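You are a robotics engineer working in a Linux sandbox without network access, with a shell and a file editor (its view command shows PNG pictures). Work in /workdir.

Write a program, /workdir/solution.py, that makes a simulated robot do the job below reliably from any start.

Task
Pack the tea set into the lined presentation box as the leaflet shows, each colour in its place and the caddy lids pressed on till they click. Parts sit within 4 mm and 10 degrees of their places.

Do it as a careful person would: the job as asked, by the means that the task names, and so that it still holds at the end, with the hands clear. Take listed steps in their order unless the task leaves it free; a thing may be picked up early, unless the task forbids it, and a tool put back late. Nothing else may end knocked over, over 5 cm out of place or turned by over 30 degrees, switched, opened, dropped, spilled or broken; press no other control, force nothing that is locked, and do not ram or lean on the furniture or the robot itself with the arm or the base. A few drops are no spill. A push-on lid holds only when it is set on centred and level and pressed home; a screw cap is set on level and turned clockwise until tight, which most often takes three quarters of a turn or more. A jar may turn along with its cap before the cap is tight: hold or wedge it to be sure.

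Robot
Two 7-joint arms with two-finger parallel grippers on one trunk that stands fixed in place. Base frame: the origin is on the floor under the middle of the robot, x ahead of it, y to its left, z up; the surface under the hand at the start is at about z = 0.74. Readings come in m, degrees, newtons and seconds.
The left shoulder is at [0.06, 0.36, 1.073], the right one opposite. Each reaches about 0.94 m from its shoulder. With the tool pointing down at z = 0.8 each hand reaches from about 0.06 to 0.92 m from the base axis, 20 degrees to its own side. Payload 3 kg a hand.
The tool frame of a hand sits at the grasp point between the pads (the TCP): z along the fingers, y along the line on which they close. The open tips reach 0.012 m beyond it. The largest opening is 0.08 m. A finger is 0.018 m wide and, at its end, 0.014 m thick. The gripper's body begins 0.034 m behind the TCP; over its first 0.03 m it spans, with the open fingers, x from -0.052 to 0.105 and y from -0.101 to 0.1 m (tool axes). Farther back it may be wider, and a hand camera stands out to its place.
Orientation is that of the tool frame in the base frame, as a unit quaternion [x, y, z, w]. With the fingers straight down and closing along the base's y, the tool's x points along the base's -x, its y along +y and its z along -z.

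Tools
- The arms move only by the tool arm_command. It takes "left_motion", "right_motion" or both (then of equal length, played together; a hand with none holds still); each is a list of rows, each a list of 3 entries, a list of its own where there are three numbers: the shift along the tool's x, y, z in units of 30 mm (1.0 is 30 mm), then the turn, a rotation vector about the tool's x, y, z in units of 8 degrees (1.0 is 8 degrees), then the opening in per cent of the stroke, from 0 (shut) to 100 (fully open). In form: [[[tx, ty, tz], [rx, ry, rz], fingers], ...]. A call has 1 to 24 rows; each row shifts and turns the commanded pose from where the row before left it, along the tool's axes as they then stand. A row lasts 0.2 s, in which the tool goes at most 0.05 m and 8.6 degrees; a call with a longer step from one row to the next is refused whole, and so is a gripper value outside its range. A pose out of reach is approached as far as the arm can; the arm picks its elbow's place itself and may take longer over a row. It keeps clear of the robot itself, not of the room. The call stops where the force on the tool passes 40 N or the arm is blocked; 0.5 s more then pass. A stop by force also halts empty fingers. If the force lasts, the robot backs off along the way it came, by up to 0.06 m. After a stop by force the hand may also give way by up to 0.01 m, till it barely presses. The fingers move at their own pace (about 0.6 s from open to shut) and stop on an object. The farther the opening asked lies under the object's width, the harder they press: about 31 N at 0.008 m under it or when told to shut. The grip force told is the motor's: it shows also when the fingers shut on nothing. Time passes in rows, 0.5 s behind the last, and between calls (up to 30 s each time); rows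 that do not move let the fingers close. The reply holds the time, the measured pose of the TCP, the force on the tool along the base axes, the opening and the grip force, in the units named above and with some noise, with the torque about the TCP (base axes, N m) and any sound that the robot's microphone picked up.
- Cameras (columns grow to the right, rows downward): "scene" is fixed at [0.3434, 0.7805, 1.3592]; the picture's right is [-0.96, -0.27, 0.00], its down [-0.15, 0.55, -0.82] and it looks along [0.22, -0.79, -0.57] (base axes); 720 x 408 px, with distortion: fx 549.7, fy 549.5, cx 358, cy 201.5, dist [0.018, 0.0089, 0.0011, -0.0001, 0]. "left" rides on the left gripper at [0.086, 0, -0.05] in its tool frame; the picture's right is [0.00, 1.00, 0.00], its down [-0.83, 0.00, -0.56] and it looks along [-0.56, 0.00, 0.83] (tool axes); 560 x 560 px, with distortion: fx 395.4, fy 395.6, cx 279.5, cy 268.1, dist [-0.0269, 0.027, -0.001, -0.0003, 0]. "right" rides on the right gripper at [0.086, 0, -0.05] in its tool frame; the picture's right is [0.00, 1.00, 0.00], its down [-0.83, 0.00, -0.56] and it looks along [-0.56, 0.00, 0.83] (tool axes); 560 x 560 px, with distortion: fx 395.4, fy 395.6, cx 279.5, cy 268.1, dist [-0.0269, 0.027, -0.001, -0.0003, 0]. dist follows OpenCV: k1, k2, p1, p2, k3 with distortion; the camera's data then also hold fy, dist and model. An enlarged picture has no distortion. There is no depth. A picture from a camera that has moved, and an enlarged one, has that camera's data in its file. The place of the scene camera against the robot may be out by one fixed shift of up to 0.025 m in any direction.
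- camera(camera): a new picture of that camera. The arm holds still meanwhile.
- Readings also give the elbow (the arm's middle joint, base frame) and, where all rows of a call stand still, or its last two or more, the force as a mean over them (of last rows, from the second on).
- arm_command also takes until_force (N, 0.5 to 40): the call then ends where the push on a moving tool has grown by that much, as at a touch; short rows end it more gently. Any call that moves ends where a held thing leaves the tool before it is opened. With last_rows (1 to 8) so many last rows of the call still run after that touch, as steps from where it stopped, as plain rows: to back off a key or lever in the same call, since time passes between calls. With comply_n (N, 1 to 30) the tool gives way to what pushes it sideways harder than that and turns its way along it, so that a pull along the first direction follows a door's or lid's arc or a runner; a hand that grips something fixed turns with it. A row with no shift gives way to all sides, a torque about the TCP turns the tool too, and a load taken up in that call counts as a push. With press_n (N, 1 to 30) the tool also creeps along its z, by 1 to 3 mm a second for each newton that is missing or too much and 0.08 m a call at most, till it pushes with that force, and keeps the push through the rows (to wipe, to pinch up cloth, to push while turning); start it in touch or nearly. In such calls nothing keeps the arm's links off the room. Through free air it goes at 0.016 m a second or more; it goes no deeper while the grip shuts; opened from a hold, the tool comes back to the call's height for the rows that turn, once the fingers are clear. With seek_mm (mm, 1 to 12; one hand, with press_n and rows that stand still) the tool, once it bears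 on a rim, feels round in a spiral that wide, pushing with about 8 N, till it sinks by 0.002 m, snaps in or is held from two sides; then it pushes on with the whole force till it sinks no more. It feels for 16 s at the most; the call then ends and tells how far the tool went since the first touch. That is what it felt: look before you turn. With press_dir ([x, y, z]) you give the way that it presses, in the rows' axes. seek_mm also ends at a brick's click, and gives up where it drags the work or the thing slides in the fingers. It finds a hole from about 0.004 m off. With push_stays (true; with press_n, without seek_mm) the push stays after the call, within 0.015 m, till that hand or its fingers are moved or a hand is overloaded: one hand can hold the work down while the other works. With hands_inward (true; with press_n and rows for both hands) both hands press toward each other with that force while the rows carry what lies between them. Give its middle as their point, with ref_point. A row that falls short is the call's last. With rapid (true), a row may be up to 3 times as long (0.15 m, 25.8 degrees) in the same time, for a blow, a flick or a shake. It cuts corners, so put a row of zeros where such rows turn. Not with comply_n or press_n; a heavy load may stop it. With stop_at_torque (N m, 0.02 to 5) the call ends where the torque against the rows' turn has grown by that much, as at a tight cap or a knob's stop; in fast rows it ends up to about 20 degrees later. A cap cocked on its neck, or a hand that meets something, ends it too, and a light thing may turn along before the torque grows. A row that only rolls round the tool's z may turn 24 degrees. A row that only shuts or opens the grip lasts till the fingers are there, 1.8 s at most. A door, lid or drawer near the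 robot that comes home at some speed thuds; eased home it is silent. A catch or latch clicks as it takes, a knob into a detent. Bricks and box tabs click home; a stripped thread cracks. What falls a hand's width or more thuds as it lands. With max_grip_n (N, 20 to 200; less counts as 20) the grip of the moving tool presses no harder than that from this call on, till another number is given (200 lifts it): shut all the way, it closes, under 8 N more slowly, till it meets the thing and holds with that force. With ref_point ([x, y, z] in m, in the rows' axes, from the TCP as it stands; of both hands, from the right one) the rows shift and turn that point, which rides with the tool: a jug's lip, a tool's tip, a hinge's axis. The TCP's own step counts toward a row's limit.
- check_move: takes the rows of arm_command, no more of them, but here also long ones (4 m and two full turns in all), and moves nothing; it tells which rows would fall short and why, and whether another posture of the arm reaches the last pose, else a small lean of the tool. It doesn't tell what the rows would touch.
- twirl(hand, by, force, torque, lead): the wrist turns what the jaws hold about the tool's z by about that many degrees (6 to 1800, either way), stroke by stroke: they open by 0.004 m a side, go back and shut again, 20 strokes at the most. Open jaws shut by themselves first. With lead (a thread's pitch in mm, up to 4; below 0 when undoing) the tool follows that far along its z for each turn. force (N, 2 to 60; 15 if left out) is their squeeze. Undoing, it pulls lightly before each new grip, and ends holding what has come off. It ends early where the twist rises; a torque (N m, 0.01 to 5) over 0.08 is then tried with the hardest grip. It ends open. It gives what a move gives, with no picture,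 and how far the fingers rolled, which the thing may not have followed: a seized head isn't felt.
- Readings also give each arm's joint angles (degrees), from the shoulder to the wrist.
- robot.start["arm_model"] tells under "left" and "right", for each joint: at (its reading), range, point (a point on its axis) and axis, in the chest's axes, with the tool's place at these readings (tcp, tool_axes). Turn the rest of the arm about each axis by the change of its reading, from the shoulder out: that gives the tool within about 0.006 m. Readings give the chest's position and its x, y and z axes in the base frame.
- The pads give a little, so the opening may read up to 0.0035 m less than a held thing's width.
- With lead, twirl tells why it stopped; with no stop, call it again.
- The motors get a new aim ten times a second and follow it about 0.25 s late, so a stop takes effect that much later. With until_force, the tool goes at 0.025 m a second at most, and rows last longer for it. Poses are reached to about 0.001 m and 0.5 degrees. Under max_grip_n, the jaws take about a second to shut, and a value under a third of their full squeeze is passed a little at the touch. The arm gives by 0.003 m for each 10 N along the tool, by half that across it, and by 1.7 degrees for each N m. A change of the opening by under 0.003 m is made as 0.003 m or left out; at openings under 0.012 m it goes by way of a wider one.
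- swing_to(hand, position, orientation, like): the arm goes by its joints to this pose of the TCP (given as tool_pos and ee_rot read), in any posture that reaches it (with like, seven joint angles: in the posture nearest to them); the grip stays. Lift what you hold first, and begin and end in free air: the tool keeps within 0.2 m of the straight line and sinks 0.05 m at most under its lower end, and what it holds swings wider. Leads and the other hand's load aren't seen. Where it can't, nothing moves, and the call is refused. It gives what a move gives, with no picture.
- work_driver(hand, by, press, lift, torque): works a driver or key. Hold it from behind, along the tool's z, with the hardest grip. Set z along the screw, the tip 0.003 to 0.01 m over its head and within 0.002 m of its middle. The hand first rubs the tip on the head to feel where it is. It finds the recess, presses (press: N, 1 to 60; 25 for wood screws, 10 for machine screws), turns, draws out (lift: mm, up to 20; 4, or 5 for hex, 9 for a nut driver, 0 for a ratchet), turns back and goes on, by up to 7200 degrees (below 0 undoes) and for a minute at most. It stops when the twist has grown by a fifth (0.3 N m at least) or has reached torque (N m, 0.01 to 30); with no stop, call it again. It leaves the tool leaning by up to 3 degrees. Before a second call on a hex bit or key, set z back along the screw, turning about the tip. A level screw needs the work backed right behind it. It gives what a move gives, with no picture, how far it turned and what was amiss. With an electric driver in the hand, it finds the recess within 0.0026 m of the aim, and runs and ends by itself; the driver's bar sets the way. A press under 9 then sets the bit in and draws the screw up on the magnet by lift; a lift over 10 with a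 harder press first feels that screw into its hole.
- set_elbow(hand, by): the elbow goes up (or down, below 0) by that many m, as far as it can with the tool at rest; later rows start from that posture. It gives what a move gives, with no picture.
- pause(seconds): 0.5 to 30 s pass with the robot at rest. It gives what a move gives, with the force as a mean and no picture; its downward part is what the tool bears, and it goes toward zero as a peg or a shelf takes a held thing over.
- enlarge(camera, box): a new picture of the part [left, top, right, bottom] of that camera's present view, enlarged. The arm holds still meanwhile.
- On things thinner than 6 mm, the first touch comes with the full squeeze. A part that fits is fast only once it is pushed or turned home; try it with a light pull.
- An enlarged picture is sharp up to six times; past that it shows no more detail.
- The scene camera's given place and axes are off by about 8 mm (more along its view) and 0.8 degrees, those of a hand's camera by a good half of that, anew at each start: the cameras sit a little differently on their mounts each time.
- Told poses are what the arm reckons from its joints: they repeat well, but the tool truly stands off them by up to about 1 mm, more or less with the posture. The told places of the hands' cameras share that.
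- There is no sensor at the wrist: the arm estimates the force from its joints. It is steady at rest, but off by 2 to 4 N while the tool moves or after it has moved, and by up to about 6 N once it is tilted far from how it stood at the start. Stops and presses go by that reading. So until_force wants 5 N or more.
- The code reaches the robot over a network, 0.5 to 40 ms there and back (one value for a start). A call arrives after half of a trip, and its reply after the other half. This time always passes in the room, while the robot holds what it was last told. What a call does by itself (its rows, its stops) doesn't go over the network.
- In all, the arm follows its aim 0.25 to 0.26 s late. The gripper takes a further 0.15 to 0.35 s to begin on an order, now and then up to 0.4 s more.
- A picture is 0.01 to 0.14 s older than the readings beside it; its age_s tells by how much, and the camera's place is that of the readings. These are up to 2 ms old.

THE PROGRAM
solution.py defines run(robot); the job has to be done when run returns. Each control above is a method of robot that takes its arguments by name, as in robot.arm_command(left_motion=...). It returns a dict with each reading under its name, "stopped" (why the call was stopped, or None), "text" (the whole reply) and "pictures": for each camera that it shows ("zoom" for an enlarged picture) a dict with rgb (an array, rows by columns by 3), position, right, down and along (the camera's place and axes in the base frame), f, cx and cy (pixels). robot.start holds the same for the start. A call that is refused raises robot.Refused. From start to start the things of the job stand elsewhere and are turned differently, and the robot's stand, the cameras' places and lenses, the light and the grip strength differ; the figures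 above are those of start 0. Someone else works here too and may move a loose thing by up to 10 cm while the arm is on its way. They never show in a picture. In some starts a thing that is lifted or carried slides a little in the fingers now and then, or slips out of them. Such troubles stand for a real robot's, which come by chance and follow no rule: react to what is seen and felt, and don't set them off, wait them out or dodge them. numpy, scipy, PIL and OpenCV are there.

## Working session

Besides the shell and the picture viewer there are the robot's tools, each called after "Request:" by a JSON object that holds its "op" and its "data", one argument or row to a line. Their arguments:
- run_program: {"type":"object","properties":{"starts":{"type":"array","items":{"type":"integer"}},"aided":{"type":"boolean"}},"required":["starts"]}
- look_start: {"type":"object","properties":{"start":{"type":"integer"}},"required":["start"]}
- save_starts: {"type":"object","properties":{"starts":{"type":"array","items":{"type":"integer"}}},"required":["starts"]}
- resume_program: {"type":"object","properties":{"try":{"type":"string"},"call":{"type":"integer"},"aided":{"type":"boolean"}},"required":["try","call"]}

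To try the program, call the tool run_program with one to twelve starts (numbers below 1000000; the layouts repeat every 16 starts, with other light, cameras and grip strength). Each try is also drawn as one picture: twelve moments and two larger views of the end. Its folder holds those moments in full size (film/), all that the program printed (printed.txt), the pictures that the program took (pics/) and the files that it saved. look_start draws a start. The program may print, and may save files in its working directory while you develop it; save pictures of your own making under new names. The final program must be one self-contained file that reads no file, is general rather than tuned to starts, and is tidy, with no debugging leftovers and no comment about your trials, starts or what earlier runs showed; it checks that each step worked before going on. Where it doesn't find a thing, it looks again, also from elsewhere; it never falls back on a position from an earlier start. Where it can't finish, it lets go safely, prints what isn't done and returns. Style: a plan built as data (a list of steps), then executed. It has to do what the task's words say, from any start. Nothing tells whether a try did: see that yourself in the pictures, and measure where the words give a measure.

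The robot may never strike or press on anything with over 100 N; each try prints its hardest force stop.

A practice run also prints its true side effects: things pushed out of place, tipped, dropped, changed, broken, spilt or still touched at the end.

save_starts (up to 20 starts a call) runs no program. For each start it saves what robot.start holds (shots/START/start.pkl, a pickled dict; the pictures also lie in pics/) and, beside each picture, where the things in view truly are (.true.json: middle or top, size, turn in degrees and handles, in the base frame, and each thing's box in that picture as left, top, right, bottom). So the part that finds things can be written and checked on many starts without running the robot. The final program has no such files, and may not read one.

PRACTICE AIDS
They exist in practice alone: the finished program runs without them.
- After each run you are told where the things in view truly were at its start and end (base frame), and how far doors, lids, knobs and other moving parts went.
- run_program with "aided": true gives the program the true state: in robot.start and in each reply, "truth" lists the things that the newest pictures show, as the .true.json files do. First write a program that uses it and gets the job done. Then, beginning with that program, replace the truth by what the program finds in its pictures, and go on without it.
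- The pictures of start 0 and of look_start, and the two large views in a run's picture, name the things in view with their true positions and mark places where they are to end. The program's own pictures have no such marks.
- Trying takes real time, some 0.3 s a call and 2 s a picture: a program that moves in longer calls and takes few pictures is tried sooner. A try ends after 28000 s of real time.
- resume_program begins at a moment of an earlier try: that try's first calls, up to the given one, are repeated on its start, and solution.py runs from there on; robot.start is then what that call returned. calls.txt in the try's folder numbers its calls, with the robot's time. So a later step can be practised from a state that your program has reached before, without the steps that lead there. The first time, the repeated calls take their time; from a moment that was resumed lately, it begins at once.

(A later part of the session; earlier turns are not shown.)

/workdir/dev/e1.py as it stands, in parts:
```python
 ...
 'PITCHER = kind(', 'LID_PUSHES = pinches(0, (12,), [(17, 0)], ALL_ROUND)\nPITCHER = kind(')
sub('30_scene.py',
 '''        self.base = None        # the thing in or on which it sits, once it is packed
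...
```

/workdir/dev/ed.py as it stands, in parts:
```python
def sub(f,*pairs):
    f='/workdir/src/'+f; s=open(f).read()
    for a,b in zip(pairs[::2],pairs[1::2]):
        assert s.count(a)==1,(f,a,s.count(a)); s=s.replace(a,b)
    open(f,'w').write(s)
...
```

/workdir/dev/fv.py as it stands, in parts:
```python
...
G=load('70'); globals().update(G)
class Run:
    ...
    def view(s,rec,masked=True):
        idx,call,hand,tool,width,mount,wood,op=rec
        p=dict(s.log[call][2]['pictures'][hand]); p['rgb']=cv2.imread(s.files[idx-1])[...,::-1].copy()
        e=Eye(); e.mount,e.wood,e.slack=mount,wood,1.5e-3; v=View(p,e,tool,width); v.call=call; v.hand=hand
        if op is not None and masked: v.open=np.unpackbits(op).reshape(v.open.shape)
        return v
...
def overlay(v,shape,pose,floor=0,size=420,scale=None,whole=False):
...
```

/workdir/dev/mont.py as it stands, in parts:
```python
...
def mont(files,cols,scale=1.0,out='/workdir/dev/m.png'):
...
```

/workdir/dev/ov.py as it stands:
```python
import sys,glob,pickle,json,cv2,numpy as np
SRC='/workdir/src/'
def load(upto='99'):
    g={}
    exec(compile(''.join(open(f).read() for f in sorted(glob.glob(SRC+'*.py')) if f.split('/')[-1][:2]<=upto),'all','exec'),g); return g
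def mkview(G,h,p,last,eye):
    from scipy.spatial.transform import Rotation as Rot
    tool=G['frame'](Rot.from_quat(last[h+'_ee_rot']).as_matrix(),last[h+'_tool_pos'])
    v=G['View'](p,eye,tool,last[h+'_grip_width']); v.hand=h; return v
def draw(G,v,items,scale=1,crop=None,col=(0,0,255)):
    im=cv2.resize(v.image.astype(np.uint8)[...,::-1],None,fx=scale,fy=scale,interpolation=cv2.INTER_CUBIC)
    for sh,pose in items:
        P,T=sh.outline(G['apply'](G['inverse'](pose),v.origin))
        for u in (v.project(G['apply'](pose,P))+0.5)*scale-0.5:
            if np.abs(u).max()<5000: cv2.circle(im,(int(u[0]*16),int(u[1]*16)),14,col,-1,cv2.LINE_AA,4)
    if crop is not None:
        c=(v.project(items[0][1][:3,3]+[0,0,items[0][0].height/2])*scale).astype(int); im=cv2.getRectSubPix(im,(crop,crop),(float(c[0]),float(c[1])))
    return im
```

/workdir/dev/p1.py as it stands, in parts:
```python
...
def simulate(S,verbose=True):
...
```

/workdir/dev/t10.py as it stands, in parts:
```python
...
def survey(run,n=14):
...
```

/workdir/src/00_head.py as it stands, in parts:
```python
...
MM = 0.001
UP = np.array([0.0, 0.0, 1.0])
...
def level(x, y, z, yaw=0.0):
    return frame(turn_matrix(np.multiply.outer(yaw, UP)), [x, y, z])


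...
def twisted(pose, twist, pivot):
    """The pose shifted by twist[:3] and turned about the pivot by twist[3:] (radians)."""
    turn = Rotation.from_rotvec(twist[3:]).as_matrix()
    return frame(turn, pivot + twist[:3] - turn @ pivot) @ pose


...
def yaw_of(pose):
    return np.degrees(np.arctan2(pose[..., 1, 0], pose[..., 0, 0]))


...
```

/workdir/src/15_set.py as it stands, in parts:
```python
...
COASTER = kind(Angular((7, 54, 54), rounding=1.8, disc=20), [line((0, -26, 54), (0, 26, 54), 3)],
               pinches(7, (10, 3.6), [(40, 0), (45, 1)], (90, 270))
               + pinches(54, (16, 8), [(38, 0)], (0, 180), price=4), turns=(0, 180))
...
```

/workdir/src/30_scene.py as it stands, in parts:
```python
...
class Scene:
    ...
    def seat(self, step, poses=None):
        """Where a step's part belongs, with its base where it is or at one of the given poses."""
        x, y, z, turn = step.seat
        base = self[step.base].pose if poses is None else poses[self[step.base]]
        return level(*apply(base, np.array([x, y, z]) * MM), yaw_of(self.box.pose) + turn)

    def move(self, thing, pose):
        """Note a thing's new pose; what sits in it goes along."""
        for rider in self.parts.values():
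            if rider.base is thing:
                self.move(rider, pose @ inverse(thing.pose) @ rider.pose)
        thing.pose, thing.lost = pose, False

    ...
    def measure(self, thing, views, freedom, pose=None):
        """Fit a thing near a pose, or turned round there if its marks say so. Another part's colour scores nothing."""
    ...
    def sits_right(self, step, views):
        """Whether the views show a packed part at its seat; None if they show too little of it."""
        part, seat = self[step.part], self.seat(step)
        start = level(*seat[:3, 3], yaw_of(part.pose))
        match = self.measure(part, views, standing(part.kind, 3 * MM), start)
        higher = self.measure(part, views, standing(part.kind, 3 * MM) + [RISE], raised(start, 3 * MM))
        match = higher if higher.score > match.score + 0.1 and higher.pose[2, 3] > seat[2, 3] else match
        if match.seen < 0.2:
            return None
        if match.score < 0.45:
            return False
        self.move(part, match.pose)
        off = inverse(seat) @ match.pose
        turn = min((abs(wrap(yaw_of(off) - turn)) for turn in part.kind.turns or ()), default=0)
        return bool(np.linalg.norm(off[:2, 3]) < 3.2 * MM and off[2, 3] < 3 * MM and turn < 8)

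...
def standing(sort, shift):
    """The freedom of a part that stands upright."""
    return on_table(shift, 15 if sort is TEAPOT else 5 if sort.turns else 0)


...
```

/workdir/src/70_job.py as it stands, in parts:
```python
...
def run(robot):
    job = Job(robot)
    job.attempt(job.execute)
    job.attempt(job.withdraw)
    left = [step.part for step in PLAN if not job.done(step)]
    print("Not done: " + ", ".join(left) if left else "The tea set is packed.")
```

```bash
cd /workdir && cat dev/debug.py dev/t10.py dev/p1.py dev/sum.sh dev/build.sh dev/end.py; ls runs | tail -30; nproc
```

```text
# ======== dev only ========
import pickle, time, traceback, functools
_log = open('log.txt', 'w', buffering=1); _state = {'t': 0, 'n': 0, 'pic': 0}; _snaps = []
def L(*a): print('%4d %6.1f' % (_state['n'], _state['t']), *a, file=_log)
def _r(v, k=1): return np.round(np.asarray(v, float), k).tolist()
def _d(a, b):
    d = inverse(a) @ b
    return 'd%s r%s' % (_r(d[:3, 3] * 1e3), _r(np.degrees(Rotation.from_matrix(d[:3, :3]).as_rotvec())))
class Recorder:
    def __init__(s, robot):
        s._r = robot; s.start = robot.start; s.Refused = robot.Refused; s._log = [('start', {}, s._slim(robot.start))]
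    def _slim(s, r):
        r = dict(r)
        if r.get('pictures'): r['pictures'] = {c: {k: v for k, v in p.items() if k != 'rgb'} for c, p in r['pictures'].items()}
        return r
    def __getattr__(s, name):
        def f(**kw):
            _state['n'] += 1
            try: r = getattr(s._r, name)(**kw)
            except s.Refused as e:
                s._log.append((name, kw, {'refused': str(e)})); L('REFUSED', e); raise
            s._log.append((name, kw, s._slim(r))); _state['t'] = r.get('t', _state['t']); _state['last'] = r
            if r.get('pictures'): _state['pic'] += 1
            extra = [l for l in r['text'].split('\n') if not l.startswith(('left_', 'right_', 'chest', 't:', 'taken', 'stops so far')) and 'allow a turn' not in l and 'as much as was asked' not in l]
            if extra: L('   TEXT', ' | '.join(extra)[:400])
            return r
        return f
def _wrap(owner, name, after):
    f = getattr(owner, name) if owner else globals()[name]
    def g(*a, **k):
        t = time.process_time(); r = f(*a, **k); after(r, time.process_time() - t, *a, **k); return r
    setattr(owner, name, g) if owner else globals().__setitem__(name, g)
def _pick(tag):
    def after(p, dt, s, *a):
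        if p: L(tag, p.step.part, p.hand.name, 'direct' if p.direct else 'RELAY', 'price %.1f' % p.price, _r(p.tool[:3, 3], 3), _r(p.hand.arm.stance(p.tool)[3:], 0), 'open %.1f' % (p.opening * 1e3), 'rough' * p.grasps.rough, '%.1fs' % dt)
    return after
_wrap(Planner, 'choose', _pick('== CHOOSE')); _wrap(Planner, 'early', _pick('== EARLY')); _wrap(Job, 'approach', _pick('  final'))
_wrap(Planner, 'seat', lambda p, dt, *a: L('  seat', p and 'price %.1f open %.1f drop %.1f' % (p.price, p.opening * 1e3, p.drop * 1e3)))
def _played(r, dt, h, poses, **k):
    R = _state['last']
    L('    %s %s n%d' % (h.name[0], 'feel' if k else 'move', len(poses)), 'STOP' * r, 'z %.1f' % ((h.tool[2, 3] - .74) * 1e3), 'err', _r((h.tool[:3, 3] - poses[-1][:3, 3]) * 1e3), '%.1fdeg' % np.degrees(Rotation.from_matrix((inverse(h.tool) @ poses[-1])[:3, :3]).magnitude()),
      'w %.1f' % (h.width * 1e3), 'F', R[h.name + '_ft_force'], 'q', _r(R[h.name + '_joint angles'], 0) if len(poses) > 8 and not k else '')
_wrap(Hand, 'play', _played)
def _looked(v, dt, h): v.index = _state['pic']; v.call = _state['n']; v.hand = h.name
_wrap(Hand, 'look', _looked)
_fit = fit
def fit(shape, pose, views, freedom, pivot=None, floor=0.0):
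    m = _fit(shape, pose, views, freedom, pivot, floor)
    if _state.get('verbose'):
        name = next((k for k, v in globals().items() if isinstance(v, Kind) and v.shape is shape), '?')
        L('      fit', name, 'pic', [v.call for v in views][:3], 'score %.2f seen %.2f' % (m.score, m.seen), _d(pose, m.pose) if pivot is None else 'held ' + _d(frame(views[0].tool[:3, :3], pivot), m.pose @ inverse(pose) @ frame(views[0].tool[:3, :3], pivot)))
        _snaps.append(dict(name=name, pose=pose, out=m.pose, score=m.score, seen=m.seen, freedom=np.array(freedom, float), pivot=pivot, floor=floor, views=[(v.index, v.call, v.hand, v.tool, v.width, v.eye.mount, v.eye.wood, np.packbits(v.open) if len(views) == 1 else None) for v in views]))
    return m
def _verbose(owner, name):
    f = getattr(owner, name)
    def g(*a, **k):
        was = _state.get('verbose'); _state['verbose'] = True
        try: return f(*a, **k)
        finally: _state['verbose'] = was
    setattr(owner, name, g)
for _n in ('remeasure', 'measure_box', 'measure_held', 'sits_right'): _verbose(Scene, _n)
_verbose(Job, 'sight_base')
def _stock(r, dt, s, *a):
    L('STOCK %.0fs' % dt, 'table', s.table, 'lost', [t.name for t in [s.leaflet, *s.parts.values()] if t.lost], 'box', _r(s.box.place, 4))
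_wrap(Scene, 'take_stock', _stock); _wrap(Scene, 'review', _stock)
_init = Trouble.__init__
def _tinit(s, *a): _init(s, *a); L('!! TROUBLE', *a)
Trouble.__init__ = _tinit
_run = run
def run(robot):
    r = Recorder(robot); t = time.time()
    try: _run(r)
    except Exception: L(traceback.format_exc()); raise
    finally:
        L('END real %.0f cpu %.0f' % (time.time() - t, time.process_time())); pickle.dump(r._log, open('rec.pkl', 'wb')); pickle.dump(_snaps, open('fits.pkl', 'wb'))
"""survey of a debug run -> pickled scene + views;  t10.py run ..."""
from ov import *; from data import *
G=load('30'); globals().update(G)
def survey(run,n=14):
    P=pics('/workdir/runs/'+run)[:n]; eyes={h:Eye() for h in('left','right')}; V=[mkview(G,h,p,l,eyes[h]) for h,p,l in P]
    try:
        poses,ey,table=pickle.load(open('sv_%s.pkl'%run,'rb')); S=Scene(); S.table=table
        for h in eyes: eyes[h].__dict__.update(ey[h])
        for v in V: v.place()
        for t in [S.box,S.leaflet,S.rack,*S.parts.values()]:
            if t.name in poses: S.move(t,poses[t.name])
        S.carve(V)
    except FileNotFoundError:
        S=Scene(); S.take_stock(V); pickle.dump(({x.name:x.pose for x in S.known()},{h:e.__dict__ for h,e in eyes.items()},S.table),open('sv_%s.pkl'%run,'wb'))
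    return S,V
def heights(S,V,x=(.42,.92),y=(-.62,-.2),k=1.3e-3):
    ch=Chart((x[0],y[0]),(x[1],y[1]),k); F=[v.flatten(ch,S.table) for v in V if v.hand=='right']; f=np.array([np.where(s[...,None],a,np.nan) for a,s in F])
    import warnings; warnings.simplefilter('ignore'); im=np.nan_to_num(np.nanmedian(f,0)).astype(np.uint8)[...,::-1].copy()
    for p in S.clutter:
        z=p[2]-S.table
        if z>.03: cv2.circle(im,(int((p[1]-y[0])/k),int((p[0]-x[0])/k)),1,(255,0,0) if z<.07 else (0,255,0) if z<.115 else (0,255,255) if z<.16 else (0,0,255),-1)
    return im[::-1,::-1].copy()
if __name__=='__main__':
    from mont import mont
    ims=[]
    for r in sys.argv[1:]: S,V=survey(r); im=heights(S,V); cv2.putText(im,r[-2:],(4,14),0,.5,(255,255,255),2); ims.append(im)
    mont(ims,4,1,'a.png')
"""offline planner test on the surveyed scenes"""
from ov import *
import time
G=load('50'); globals().update(G)
class FH:
    def __init__(s,n): s.name=n; sg=1 if n=='left' else -1; s.arm=Arm((0.06,0.36*sg,1.073)); s.park=pose_of(np.array([.36,.48*sg,1.08,0,0,0])); s.tool=s.park; s.hold=None
    def effort(s,tools,stay=0):
        d=s.arm.stance(tools)-s.arm.stance(s.tool); return np.abs(d[...,3])/500+np.linalg.norm(d[...,:2],axis=-1)
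def scene(s):
    poses,cl,tk=pickle.load(open('scene%d.pkl'%s,'rb')); S=Scene(); S.clutter=cl; S.taken=tk
    for t in [S.box,S.leaflet,S.rack,*S.parts.values()]: S.move(t,poses[t.name])
    S.table=S.box.place[2]; return S
def simulate(S,verbose=True):
    H=[FH('left'),FH('right')]; P=Planner(S,H); out=[]; worst=0; n=0
    for stage in range(1,7):
        for it in range(16):
            todo=[st for st in PLAN if st.stage==stage and S[st.part].base is None and (st.base=='box' or S[st.base].base is not None)]
            if not todo: break
            t0=time.time(); pk=(P.early(stage) if stage<5 else None) or P.choose(todo); dt=time.time()-t0
            if not pk: out.append('  FAIL %s'%[t.part for t in todo]); worst=99; break
            h=pk.hand; part=S[pk.step.part]; note=''
            for o in H:
                if o is not h: o.tool=o.park
            try: r=P.room().route(h.arm,h.tool,raised(pk.tool,.07),finger_boxes(pk.opening),False)
            except Trouble: note+=' NOROUTE1'
            h.tool=pk.tool; hold=pk.hold
            put=P.seat(pk.step,h,pk.grasps,hold) if pk.direct else P.rest(pk.step,h,pk.grasps,hold,P.ideal(pk.step))
            if not put: out.append('  NOPUT %s'%part.name); worst=99; break
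            tool=raised(put.pose,put.drop)@inverse(hold); L=apply(hold,part.shape.skin)
            try: r=P.room(part).route(h.arm,h.tool,raised(tool,.05),[*finger_boxes(pk.grasps.width),np.array([L.min(0),L.max(0)])],True); note+=' z%.0f'%((r[2][2]-S.table)*1e3)
            except Trouble: note+=' NOROUTE2'
            a,b=h.arm.stance(pk.tool),h.arm.stance(tool); n+=1
            if verbose>1 or not pk.direct or pk.price>5 or 'NO' in note: out.append('  %-11s %s %s %.1f(put %.1f) pick %s h%.0f o%.0f%s | put %s o%.0f d%.0f%s %.1fs'%(part.name,h.name[0],'seat ' if pk.direct else 'RELAY',pk.price,put.price,a[3:].round().astype(int),-hold[:3,3]@hold[:3,2]*1e3,(pk.opening-pk.grasps.width)*1e3,' rough'*pk.grasps.rough,np.r_[b[:2]*1e3,b[3]].round().astype(int),(put.opening-pk.grasps.width)*1e3,put.drop*1e3,note,dt))
            worst=max(worst,pk.price); h.tool=raised(tool,.07); S.move(part,put.pose)
            if pk.direct: part.base=S[pk.step.base]
    return out,worst,n
if __name__=='__main__':
    for s in map(int,sys.argv[2:]):
        t=time.time(); out,w,n=simulate(scene(s),int(sys.argv[1])); print('layout',s,'moves',n,'worst %.1f'%w,'%.0fs'%(time.time()-t)); print('\n'.join(out),flush=True)
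#!/bin/bash
# summary of debug runs
for r in "$@"; do echo "== $r"; grep "TROUBLE\|TEXT\|RELAY\|EARLY\|END\|REFUSED\|Traceback\|Error\|STOCK.*lost \['" /workdir/runs/$r/log.txt | grep -v "heard: snap$\|final\|out of reach, approached as far as the arm can: row 1$" | cut -c1-${W:-170} | head -${N:-25}; done
#!/bin/bash
cd /workdir; cat src/*.py > solution.py; [ "$1" = debug ] && cat dev/debug.py >> solution.py; python3 -m py_compile solution.py && wc -l solution.py
"""the box at the end of each run of a batch, rectified from the last hand pictures -> a.png"""
from fv import *
ims=[]
for d in sorted(glob.glob('/workdir/runs/%s_start*'%sys.argv[1])):
    R=Run(d); F=[f for f in R.fits if f['name']=='BOX' and f['score']>.5 and len(f['views'])>=2 and f['seen']>.4]
    if not F: print('none',d); continue
    f=F[-1]; V=[R.view(r,False) for r in f['views']]
    for v in V: v.cover=v.shows(v.project(apply(f['out'],G['BOX'].shape.skin[::20]))).mean()+.3*(-v.pose[2,2])
    v=max(V,key=lambda v:v.cover); k=1.05e-3
    plane=f['out']@np.array([[k,0,-.2],[0,-k,.145],[0,0,.035],[0,0,1]])
    im=cv2.warpPerspective(v.image,v.matrix@plane,(380,270),flags=cv2.INTER_CUBIC|cv2.WARP_INVERSE_MAP).clip(0,255).astype(np.uint8)[...,::-1].copy()
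    cv2.putText(im,d.split('start')[1],(4,14),0,.5,(255,255,255),2); ims.append(im)
mont(ims,4,1,'a.png')
007_start12
007_start13
007_start14
007_start15
007_start8
007_start9
008_start7
009_start0
010_start0
011_start5
011_start9
012_start5
013_start12
014_start19
014_start28
015_start28
016_start16
016_start17
016_start18
016_start20
016_start21
016_start22
017_start23
017_start24
017_start25
017_start26
017_start27
017_start30
017_start31
017_start35
2
```

```bash
cd /workdir/dev && export OMP_NUM_THREADS=1 OPENBLAS_NUM_THREADS=1 && cat > p2.py <<'E'
"""offline planner on the surveys of debug runs: p2.py verbosity run..."""
from ov import *
import p1, t10, time
for r in sys.argv[2:]:
    S0,V=t10.survey(r)
    S=p1.Scene(); S.clutter=S0.clutter; S.taken=S0.taken; S.table=S0.table
    for a,b in zip([S.box,S.leaflet,S.rack,*S.parts.values()],[S0.box,S0.leaflet,S0.rack,*S0.parts.values()]):
        if not b.lost: S.move(a,b.pose)
    t=time.time(); out,w,n=p1.simulate(S,int(sys.argv[1])); print(r,'clutter',len(S.clutter),'moves',n,'worst %.1f'%w,'%.0fs'%(time.time()-t)); print('\n'.join(out),flush=True)
E
sed -i 's/toward_dummy//' p1.py; (python3 p2.py 1 017_start23 017_start24 017_start25 017_start26 > o1.txt 2>&1 &); python3 p2.py 1 017_start27 017_start30 017_start31 017_start35 > o2.txt 2>&1; sleep 20; cat o1.txt o2.txt | cut -c1-170
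```

```text
017_start23 clutter 10447 moves 20 worst 16.8 25s
  coaster 2   r seat  5.5(put 1.5) pick [-81   0   0] h50 o16 | put [ 625 -188   90] o6 d0 z150 2.1s
  coaster 3   r seat  5.6(put 1.8) pick [-82   0   0] h50 o16 | put [ 625 -213   90] o2 d0 z150 1.9s
  scoop       r RELAY 16.8(put 0.9) pick [ 90   0 -16] h23 o12 rough | put [324  15   0] o12 d0 z128 2.4s
017_start24 clutter 11152 moves 20 worst 21.6 23s
  coaster 1   r seat  7.0(put 0.3) pick [-3  0  0] h52 o4 | put [622 -63   0] o12 d0 z222 1.5s
  coaster 2   r seat  5.2(put 1.0) pick [88  0  0] h50 o16 | put [622 -88  90] o6 d0 z150 1.6s
  coaster 3   r seat  5.8(put 1.8) pick [87  0  0] h50 o16 | put [ 622 -113   90] o2 d0 z150 2.1s
  scoop       r RELAY 21.6(put 0.5) pick [134 -32   0] h25 o60 rough | put [374  -3  70] o12 d0 z177 1.4s
017_start25 clutter 8989 moves 19 worst 10.4 5s
  coaster 2   r seat  5.6(put 0.9) pick [82 -7  0] h51 o16 | put [622  14  90] o6 d0 z152 0.3s
  coaster 3   r seat  5.6(put 1.6) pick [82  0  0] h50 o16 | put [622 -11  90] o2 d0 z150 0.4s
  coaster 1   r seat  10.4(put 5.5) pick [-98   0   0] h50 o16 | put [622  39  90] o2 d0 z150 0.3s
017_start26 clutter 11342 moves 19 worst 5.7 4s
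  coaster 2   r seat  5.7(put 1.5) pick [91  0  0] h50 o16 | put [622 -86  90] o6 d0 z150 0.1s
  coaster 3   r seat  5.5(put 1.4) pick [91  0  0] h50 o16 | put [ 622 -111   90] o2 d0 z150 0.1s
017_start27 clutter 9483 moves 19 worst 11.8 20s
  pitcher     l seat  6.9(put 2.0) pick [-49  21   0] h47 o18 | put [ 745 -112   24] o12 d0 z145 2.1s
  pot lid     l seat  5.1(put 2.4) pick [15  7  0] h29 o16 | put [ 745  -22 -170] o12 d0 z93 0.9s
  coaster 3   r seat  5.5(put 1.5) pick [92  0  0] h50 o16 | put [ 673 -162   90] o2 d0 z150 1.5s
  scoop       r seat  11.8(put 3.4) pick [-84 -21   0] h28 o14 | put [ 603 -196  -90] o6 d5 z167 1.2s
017_start30 clutter 11159 moves 20 worst 15.2 36s
  white cup   l seat  9.7(put 3.9) pick [-30  21   0] h32 o18 | put [ 613   85 -140] o2 d2 z179 0.4s
  coaster 2   r seat  5.3(put 1.4) pick [-92   0   0] h50 o16 | put [ 623 -130   92] o6 d0 z150 2.9s
  coaster 3   r seat  5.5(put 1.5) pick [88  0  0] h50 o16 | put [ 624 -155   92] o2 d0 z150 3.2s
  coaster 1   r seat  9.7(put 5.6) pick [-92   0   0] h50 o16 | put [ 622 -105   92] o2 d0 z150 3.1s
  scoop       r RELAY 15.2(put 0.8) pick [100   0 -16] h23 o12 rough | put [ 544 -332  -50] o12 d0 z108 2.3s
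017_start31 clutter 10851 moves 19 worst 17.4 22s
  coaster 1   r seat  5.1(put 0.3) pick [-9  0  0] h52 o4 | put [ 623 -112    0] o12 d0 z182 1.5s
  coaster 2   r seat  5.7(put 1.5) pick [82  0  0] h50 o16 | put [ 623 -137   90] o6 d0 z150 2.3s
  coaster 3   r seat  5.5(put 1.5) pick [82  0  0] h50 o16 | put [ 623 -162   90] o2 d0 z150 1.9s
  scoop       r seat  17.4(put 2.2) pick [186   0   0] h23 o14 | put [ 553 -148   90] o6 d5 z243 1.4s
Traceback (most recent call last):
  File "/workdir/dev/p2.py", line 9, in <module>
    t=time.time(); out,w,n=p1.simulate(S,int(sys.argv[1])); print(r,'clutter',len(S.clutter),'moves',n,'worst %.1f'%w,'%.0fs'%(time.time()-t)); print('\n'.join(out),flush
                           ~~~~~~~~~~~^^^^^^^^^^^^^^^^^^^^
  File "/workdir/dev/p1.py", line 27, in simulate
    put=P.seat(pk.step,h,pk.grasps,hold) if pk.direct else P.rest(pk.step,h,pk.grasps,hold,P.ideal(pk.step))
                                                           ~~~~~~^^^^^^^^^^^^^^^^^^^^^^^^^^^^^^^^^^^^^^^^^^^
  File "all", line 1453, in rest
  File "all", line 59, in inverse
TypeError: 'NoneType' object is not subscriptable
```

```bash
cd /workdir/dev && cat lg.sh; ./lg.sh 017_start23 330 352 | cut -c1-200 | head -70
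```

```text
#!/bin/bash
# lg.sh run from to [grep -v pattern]
awk -v a=$2 -v b=$3 '$1>=a && $1<=b' /workdir/runs/$1/log.txt | grep -v "seat price\|${4:-zzzz}" | sed 's/ q $//; s/  */ /g; s/, /,/g; s/r\[-*0.0,-*0.0,-*0.0\]//' | cut -c1-${W:-170}
 330 658.8 r move n1 z 40.2 err [-0.1,0.0,0.0] 0.0deg w 21.8 F [-0.2,0.3,0.1]
 331 660.9 r move n8 z 110.9 err [-0.6,-0.2,0.7] 0.0deg w 21.8 F [-0.3,-0.4,-0.6]
 332 660.9 fit SCOOP pic [332] score 0.98 seen 1.00 d[-0.3,0.5,0.0] r[0.0,0.0,-0.3]
 332 660.9 fit SCOOP pic [332] score 0.98 seen 1.00 d[0.0,0.5,-2.6] r[0.0,0.0,-0.3]
 333 664.6 r move n15 z 242.8 err [1.1,-0.5,-0.5] 0.5deg w 80.0 F [-0.6,0.3,-0.4] q [23.0,26.0,-0.0,93.0,8.0,79.0,20.0]
 335 667.8 r move n13 z 243.7 err [-0.2,0.2,0.4] 0.3deg w 80.0 F [-0.7,0.0,-0.8] q [22.0,24.0,6.0,97.0,-17.0,74.0,-40.0]
 337 671.4 r move n15 z 243.0 err [0.4,-0.2,-0.2] 0.3deg w 80.0 F [0.8,0.4,-1.3] q [16.0,10.0,11.0,125.0,-46.0,30.0,-101.0]
 338 671.4 fit BOX pic [334,336,338] score 0.97 seen 0.93 d[0.2,0.6,0.2] r[0.0,0.0,-0.1]
 338 671.4 STOCK 0s table 0.74 lost [] box [0.6326,-0.1009,0.7402]
 338 671.4 fit STRAINER pic [334,336,338] score 0.92 seen 3.00 d[0.8,0.9,0.0] 
 338 671.4 fit STRAINER pic [334,336,338] score 0.93 seen 3.00 d[0.7,0.9,-2.8] 
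 338 671.4 fit POT_LID pic [334,336,338] score 0.80 seen 3.00 d[0.7,-0.0,0.0] r[0.0,0.0,5.3]
 338 671.4 fit POT_LID pic [334,336,338] score 0.81 seen 3.00 d[0.5,-0.2,-2.5] r[0.0,0.0,5.5]
 338 671.4 fit CADDY_LID pic [334,336,338] score 0.64 seen 2.65 d[0.6,-0.0,0.0] 
 338 671.4 fit CADDY_LID pic [334,336,338] score 0.65 seen 2.65 d[0.7,0.3,-3.5] 
 338 671.4 fit CADDY_LID pic [334,336,338] score 0.67 seen 2.60 d[0.8,0.3,0.0] 
 338 671.4 fit CADDY_LID pic [334,336,338] score 0.67 seen 2.60 d[0.9,0.2,-3.5] 
 338 671.4 fit CUP pic [334,336,338] score 0.87 seen 2.68 d[-0.1,0.3,0.0] 
 338 671.4 fit CUP pic [334,336,338] score 0.89 seen 2.68 d[-0.3,0.5,-3.4] 
 338 671.4 fit CUP pic [334,336,338] score 0.97 seen 3.00 d[0.8,-0.4,0.0] 
 338 671.4 fit CUP pic [334,336,338] score 0.97 seen 3.00 d[0.7,-0.4,-2.9] 
 338 671.4 fit CUP pic [334,336,338] score 0.93 seen 3.00 d[0.3,1.0,0.0] 
 338 671.4 fit CUP pic [334,336,338] score 0.95 seen 3.00 d[0.5,1.0,-3.6] 
 338 671.4 fit CUP pic [334,336,338] score 0.76 seen 3.00 d[0.8,-1.2,0.0] 
 338 671.4 fit CUP pic [334,336,338] score 0.80 seen 3.00 d[0.7,-0.5,-4.4] 
 338 671.4 fit CUP pic [334,336,338] score 0.95 seen 3.00 d[0.1,0.2,0.0] 
 338 671.4 fit CUP pic [334,336,338] score 0.96 seen 3.00 d[0.2,0.4,-4.0] 
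 338 671.4 fit CUP pic [334,336,338] score 0.85 seen 3.00 d[-1.0,1.2,0.0] 
 338 671.4 fit CUP pic [334,336,338] score 0.85 seen 3.00 d[-1.0,1.3,-2.9] 
 338 671.4 fit SCOOP pic [334,336,338] score 0.98 seen 3.00 d[0.6,-0.0,0.0] 
 338 671.4 fit SCOOP pic [334,336,338] score 0.98 seen 3.00 d[0.6,-0.1,-3.9] 
 338 671.4 fit COASTER pic [334,336,338] score 0.71 seen 3.00 d[0.6,0.3,0.0] r[0.0,0.0,0.2]
 338 671.4 fit COASTER pic [334,336,338] score 0.71 seen 3.00 d[0.6,0.2,-3.4] r[0.0,0.0,0.2]
 338 671.4 fit COASTER pic [334,336,338] score 0.77 seen 3.00 d[4.1,0.4,0.0] r[0.0,0.0,-0.1]
 338 671.4 fit COASTER pic [334,336,338] score 0.77 seen 3.00 d[4.1,0.4,-3.0] r[0.0,0.0,-0.1]
 340 680.7 r move n35 z 144.2 err [-0.1,0.8,-1.0] 0.4deg w 80.0 F [0.1,-0.7,-0.3] q [20.0,33.0,-6.0,97.0,9.0,69.0,10.0]
 342 683.9 r move n13 z 144.7 err [0.3,-0.5,-0.5] 0.1deg w 80.0 F [-0.6,0.2,-0.5] q [22.0,28.0,-1.0,106.0,-18.0,58.0,-42.0]
 344 687.1 r move n13 z 145.2 err [-0.2,-0.0,0.2] 0.4deg w 80.0 F [0.4,0.6,-0.3] q [23.0,20.0,-6.0,121.0,5.0,41.0,14.0]
 345 687.1 fit BOX pic [341,343,345] score 0.95 seen 0.48 d[-0.1,-0.4,0.5] 
 345 687.1 fit COASTER pic [341,343,345] score 0.45 seen 3.00 d[3.3,0.2,0.0] r[0.0,0.0,-3.9]
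 345 687.1 fit COASTER pic [341,343,345] score 0.44 seen 3.00 d[3.2,0.1,-2.6] r[0.0,0.0,-4.0]
 345 687.1 fit COASTER pic [341,343,345] score 0.62 seen 3.00 d[1.3,0.2,0.0] r[0.0,0.0,4.0]
 345 687.1 !! TROUBLE the coaster 2 does not sit right
 345 687.1 fit COASTER pic [334,336,338] score 0.79 seen 2.88 d[0.3,-0.3,0.0] r[0.0,0.0,0.4]
 345 687.1 fit COASTER pic [334,336,338] score 0.79 seen 2.88 d[0.3,-0.2,-3.0] r[0.0,0.0,0.4]
 345 687.1 fit COASTER pic [334,336,338] score 0.80 seen 2.89 d[1.1,-0.5,0.0] 
 345 687.1 fit COASTER pic [334,336,338] score 0.81 seen 2.89 d[1.0,-0.5,-3.1] 
 345 687.1 == CHOOSE coaster 2 right direct price 7.2 [0.625,-0.192,0.801] [90.0,-0.0,0.0] open 62.0 0.3s
 346 692.0 r move n15 z 130.4 err [0.2,-0.1,-0.1] 0.4deg w 62.0 F [-0.5,0.8,1.4] q [8.0,24.0,8.0,119.0,-6.0,38.0,-70.0]
 347 692.0 fit COASTER pic [347] score 0.53 seen 0.78 d[-0.7,0.3,0.0] r[0.0,0.0,0.5]
 347 692.0 final coaster 2 right direct price 6.8 [0.625,-0.192,0.801] [91.0,-0.0,0.0] open 62.0 0.2s
 348 694.8 r feel n10 z 86.0 err [-0.5,-0.2,-0.5] 0.2deg w 62.0 F [-0.1,0.7,0.5]
 349 697.3 r feel n10 z 61.1 err [0.8,0.6,0.6] 0.5deg w 62.0 F [-0.8,0.2,-0.2]
 350 698.8 r move n1 z 60.9 err [-0.1,0.0,-0.2] 0.0deg w 53.4 F [-0.3,0.2,-0.1]
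 351 700.4 r move n5 z 90.8 err [-0.4,-0.7,-0.1] 0.0deg w 53.4 F [0.0,0.1,-2.7]
 352 702.7 r move n9 z 102.2 err [0.5,0.1,-0.3] 0.3deg w 53.4 F [-0.7,0.6,-0.8] q [10.0,27.0,7.0,118.0,-5.0,35.0,-70.0]
```

```bash
cd /workdir/dev && export OMP_NUM_THREADS=1 OPENBLAS_NUM_THREADS=1 && cat fm.py fv.py | head -70; python3 fm.py 017_start23:345:COASTER 2>&1 | tail -3
```

```text
"""fm.py run:call[:kind] ...  -> a.png (small)"""
from fv import *
ims=[]; Rs={}
for a in sys.argv[1:]:
    run,call,*k=a.split(':'); run=glob.glob('/workdir/runs/*_start'+run)[-1] if run.isdigit() and 0 else sorted(glob.glob('/workdir/runs/*_start'+run))[-1] if run.isdigit() else run
    R=Rs.setdefault(run,None) or Run(run); Rs[run]=R
    F=[f for f in R.fits if f['views'] and any(v[1]==int(call) for v in f['views']) and (not k or k[0]=='raw' or f['name']==k[0])]
    if k and k[0]=='raw':
        n=sum(1 for e in R.log[1:int(call)+1] if e[2].get('pictures')); im=cv2.resize(cv2.imread(R.files[n-1]),(336,336),interpolation=cv2.INTER_AREA); cv2.putText(im,a,(4,14),0,.5,(255,255,255)); ims.append(im); continue
    for name in dict.fromkeys(f['name'] for f in F):
        f=max((f for f in F if f['name']==name),key=lambda f:f['score']); v=R.view([v for v in f['views'] if v[1]==int(call)][0])
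        im=overlay(v,G[name].shape,f['out'],f['floor'],size=336); cv2.putText(im,'%s %s %.2f'%(a,name,f['score']),(4,14),0,.45,(255,255,255)); ims.append(im)
mont(ims,4,1,'a.png')
"""view fits of a debug run:  fv.py run_dir call[:kind] ..."""
from ov import *; from mont import mont
G=load('70'); globals().update(G)
class Run:
    def __init__(s,d):
        s.d=d if d.startswith('/') else '/workdir/runs/'+d; s.log=pickle.load(open(s.d+'/rec.pkl','rb')); s.fits=pickle.load(open(s.d+'/fits.pkl','rb'))
        s.files=sorted(f for f in glob.glob(s.d+'/pics/*.png') if not f.split('/')[-1].startswith('000'))
        s.files.sort(key=lambda f:int(f.split('/')[-1].split('_')[0]))
    def view(s,rec,masked=True):
        idx,call,hand,tool,width,mount,wood,op=rec
        p=dict(s.log[call][2]['pictures'][hand]); p['rgb']=cv2.imread(s.files[idx-1])[...,::-1].copy()
        e=Eye(); e.mount,e.wood,e.slack=mount,wood,1.5e-3; v=View(p,e,tool,width); v.call=call; v.hand=hand
        if op is not None and masked: v.open=np.unpackbits(op).reshape(v.open.shape)
        return v
    def truth(s,call): return s.log[call][2].get('truth')
def overlay(v,shape,pose,floor=0,size=420,scale=None,whole=False):
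    c=v.project(pose[:3,3]+pose[:3,2]*shape.height/2); ext=2.5*max(shape.span,shape.height/1.6)*v.lens[0,0]/np.linalg.norm(v.origin-pose[:3,3])
    if whole or ext>560: c,ext=np.array([279.5,279.5]),560
    k=size/ext; M=np.array([[k,0,size/2-k*c[0]],[0,k,size/2-k*c[1]]])
    im=cv2.warpAffine((v.image*(0.65+0.35*v.open[...,None])).astype(np.uint8)[...,::-1],M,(size,size),flags=cv2.INTER_CUBIC)
    for e in outlines(shape,pose,[v],0,floor):
        off,tr=e.nearest(1.0)
        for u,o,t in zip(e.pixels@M[:,:2].T+M[:,2],off,tr):
            cv2.circle(im,(int(u[0]*16),int(u[1]*16)),18,(0,255,0) if t*np.exp(-(o/1.5)**4)>.5 else (0,0,255),-1,cv2.LINE_AA,4)
    return im
if __name__=='__main__':
    R=Run(sys.argv[1]); ims=[]
    for a in sys.argv[2:]:
        call,*k=a.split(':'); F=[f for f in R.fits if f['views'] and any(v[1]==int(call) for v in f['views']) and (not k or f['name']==k[0])]
        for name in dict.fromkeys(f['name'] for f in F):
            f=max((f for f in F if f['name']==name),key=lambda f:f['score']); v=R.view([v for v in f['views'] if v[1]==int(call)][0])
            im=overlay(v,G[name].shape,f['out'],f['floor']); cv2.putText(im,'%s %s %.2f'%(call,name,f['score']),(4,14),0,.5,(255,255,255)); ims.append(im)
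    mont(ims,4,1,'a.png')
```

```bash
cd /workdir/dev && export OMP_NUM_THREADS=1 OPENBLAS_NUM_THREADS=1 && cat > y5.py <<'E'
from fv import *
R=Run('017_start23'); F=[f for f in R.fits if f['name']=='COASTER' and f['views'][0][1]==341]
f=F[0]; ims=[]
for rec in f['views']:
    v=R.view(rec); ims.append(overlay(v,G['COASTER'].shape,f['pose'],f['floor'],size=420))
mont(ims,3,1,'a.png')
E
python3 y5.py; grep -n "coaster" /workdir/runs/017_start23/*.txt | grep -v log.txt | head -12
```

```text
/workdir/runs/017_start23/printed.txt:2:the coaster 2 does not sit right
```

View /workdir/dev/a.png

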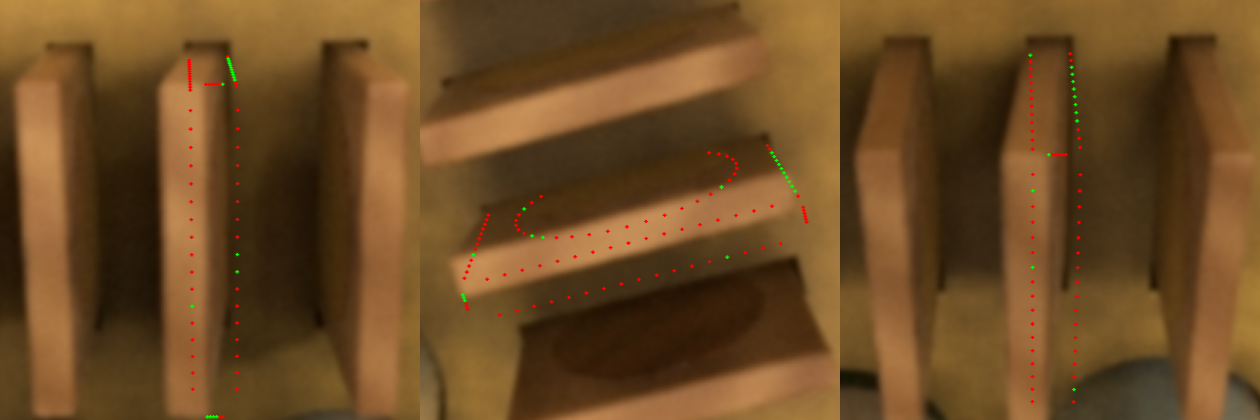

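```bash
cd /workdir/dev && export OMP_NUM_THREADS=1 OPENBLAS_NUM_THREADS=1 && cat ed.py && python3 - <<'E'
from ed import *
sub('30_scene.py','''        start = level(*seat[:3, 3], yaw_of(part.pose))
        match = self.measure(part, views, standing(part.kind, 3 * MM), start)
        higher =''','''        start = level(*seat[:3, 3], yaw_of(part.pose))
        leans = np.radians((0, -5, -2.5, 2.5, 5) if part.kind is COASTER else (0,))
        starts = [start @ twisted(np.eye(4), [0, 0, 0, 0, lean, 0], 7 * MM * UP) for lean in leans]
        match = max((self.measure(part, views, standing(part.kind, 3 * MM), pose) for pose in starts),
                    key=lambda match: match.score)
        higher =''',
'''"""Whether the views show a packed part at its seat; None if they show too little of it."""''','''"""Whether the views show a packed part at its seat, or None if they show too little. A coaster may lean."""''')
E
for r in 23 24 30 31; do grep "CHOOSE scoop\|EARLY\|final scoop" /workdir/runs/017_start$r/log.txt | cut -c1-140; echo; done; grep "CHOOSE coaster 1" /workdir/runs/017_start*/log.txt | cut -c1-160
```

```text
def sub(f,*pairs):
    f='/workdir/src/'+f; s=open(f).read()
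    for a,b in zip(pairs[::2],pairs[1::2]):
        assert s.count(a)==1,(f,a,s.count(a)); s=s.replace(a,b)
    open(f,'w').write(s)
def between(f,a,b,new):
    f='/workdir/src/'+f; s=open(f).read(); i=s.index(a); j=s.index(b,i) if b else len(s); open(f,'w').write(s[:i]+new+s[j:])
 308  611.8 == CHOOSE scoop right RELAY price 17.2 [0.8, -0.301, 0.763] [90.0, -0.0, -16.0] open 28.0 rough 2.0s
 310  617.8   final scoop right RELAY price 16.8 [0.8, -0.3, 0.763] [90.0, -0.0, -16.0] open 28.0 rough 1.0s
 319  639.2 == CHOOSE scoop right direct price 2.2 [0.375, 0.015, 0.763] [-0.0, -0.0, 0.0] open 30.0  0.1s
 321  640.9   final scoop right direct price 1.7 [0.375, 0.011, 0.763] [-0.0, -0.0, 0.0] open 30.0  0.1s

 317  616.7 == CHOOSE scoop right RELAY price 22.2 [0.805, -0.187, 0.764] [134.0, -27.0, -6.0] open 76.0 rough 1.7s
 319  621.0   final scoop right RELAY price 21.3 [0.804, -0.173, 0.765] [134.0, -27.0, -0.0] open 76.0 rough 1.1s
 328  643.3 == CHOOSE scoop right direct price 2.2 [0.375, 0.0, 0.763] [70.0, -0.0, 0.0] open 30.0  0.1s
 330  645.2   final scoop right direct price 1.7 [0.373, -0.004, 0.763] [70.0, -0.0, 0.0] open 30.0  0.2s

 338  680.4 == CHOOSE scoop right RELAY price 15.6 [0.788, -0.23, 0.763] [99.0, 0.0, -16.0] open 28.0 rough 2.4s
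 340  685.1   final scoop right RELAY price 15.0 [0.788, -0.23, 0.763] [100.0, -0.0, -16.0] open 28.0 rough 1.5s
 350  708.6 == CHOOSE scoop right direct price 2.1 [0.555, -0.345, 0.763] [-50.0, -0.0, 0.0] open 30.0  0.1s
 352  710.2   final scoop right direct price 1.7 [0.552, -0.348, 0.763] [-50.0, -0.0, 0.0] open 30.0  0.1s

 255  488.3 == CHOOSE scoop right direct price 6.7 [0.582, -0.447, 0.766] [186.0, -0.0, 0.0] open 30.0  0.5s
 259  500.1   final scoop right direct price 5.9 [0.581, -0.446, 0.763] [186.0, -0.0, 0.0] open 30.0  0.5s

/workdir/runs/017_start23/log.txt: 267  528.6 == CHOOSE coaster 1 right direct price 2.9 [0.675, -0.385, 0.797] [8.0, -0.0, 0.0] open 17.0  3.1s
/workdir/runs/017_start24/log.txt: 278  542.5 == CHOOSE coaster 1 right direct price 3.0 [0.63, -0.328, 0.797] [178.0, -0.0, 0.0] open 17.0  1.9s
/workdir/runs/017_start25/log.txt: 281  534.2 == CHOOSE coaster 1 right direct price 4.1 [0.712, -0.22, 0.799] [172.0, -14.0, 0.0] open 17.0  0.1s
/workdir/runs/017_start26/log.txt: 249  471.9 == CHOOSE coaster 1 right direct price 5.2 [0.599, -0.291, 0.797] [1.0, -0.0, 0.0] open 10.6  0.1s
/workdir/runs/017_start27/log.txt: 260  512.2 == CHOOSE coaster 1 right direct price 4.9 [0.766, -0.327, 0.797] [2.0, -0.0, 0.0] open 10.6  3.2s
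/workdir/runs/017_start30/log.txt: 267  520.9 == CHOOSE coaster 1 right direct price 5.1 [0.732, -0.379, 0.802] [178.0, -0.0, 0.0] open 17.0  4.3s
/workdir/runs/017_start30/log.txt: 277  544.2 == CHOOSE coaster 1 right direct price 5.0 [0.732, -0.379, 0.802] [-2.0, -0.0, 0.0] open 17.0  3.4s
/workdir/runs/017_start30/log.txt: 287  566.3 == CHOOSE coaster 1 right direct price 5.2 [0.732, -0.38, 0.8] [-2.0, -27.0, 0.0] open 17.0  3.8s
/workdir/runs/017_start30/log.txt: 323  643.1 == CHOOSE coaster 1 right direct price 7.4 [0.732, -0.38, 0.795] [-92.0, -0.0, 0.0] open 70.0  3.5s
/workdir/runs/017_start31/log.txt: 270  521.1 == CHOOSE coaster 1 right direct price 5.5 [0.704, -0.345, 0.797] [171.0, -0.0, 0.0] open 10.6  0.2s
/workdir/runs/017_start35/log.txt: 257  495.2 == CHOOSE coaster 1 right direct price 6.5 [0.789, -0.356, 0.795] [-82.0, -0.0, 0.0] open 70.0  0.5s
```

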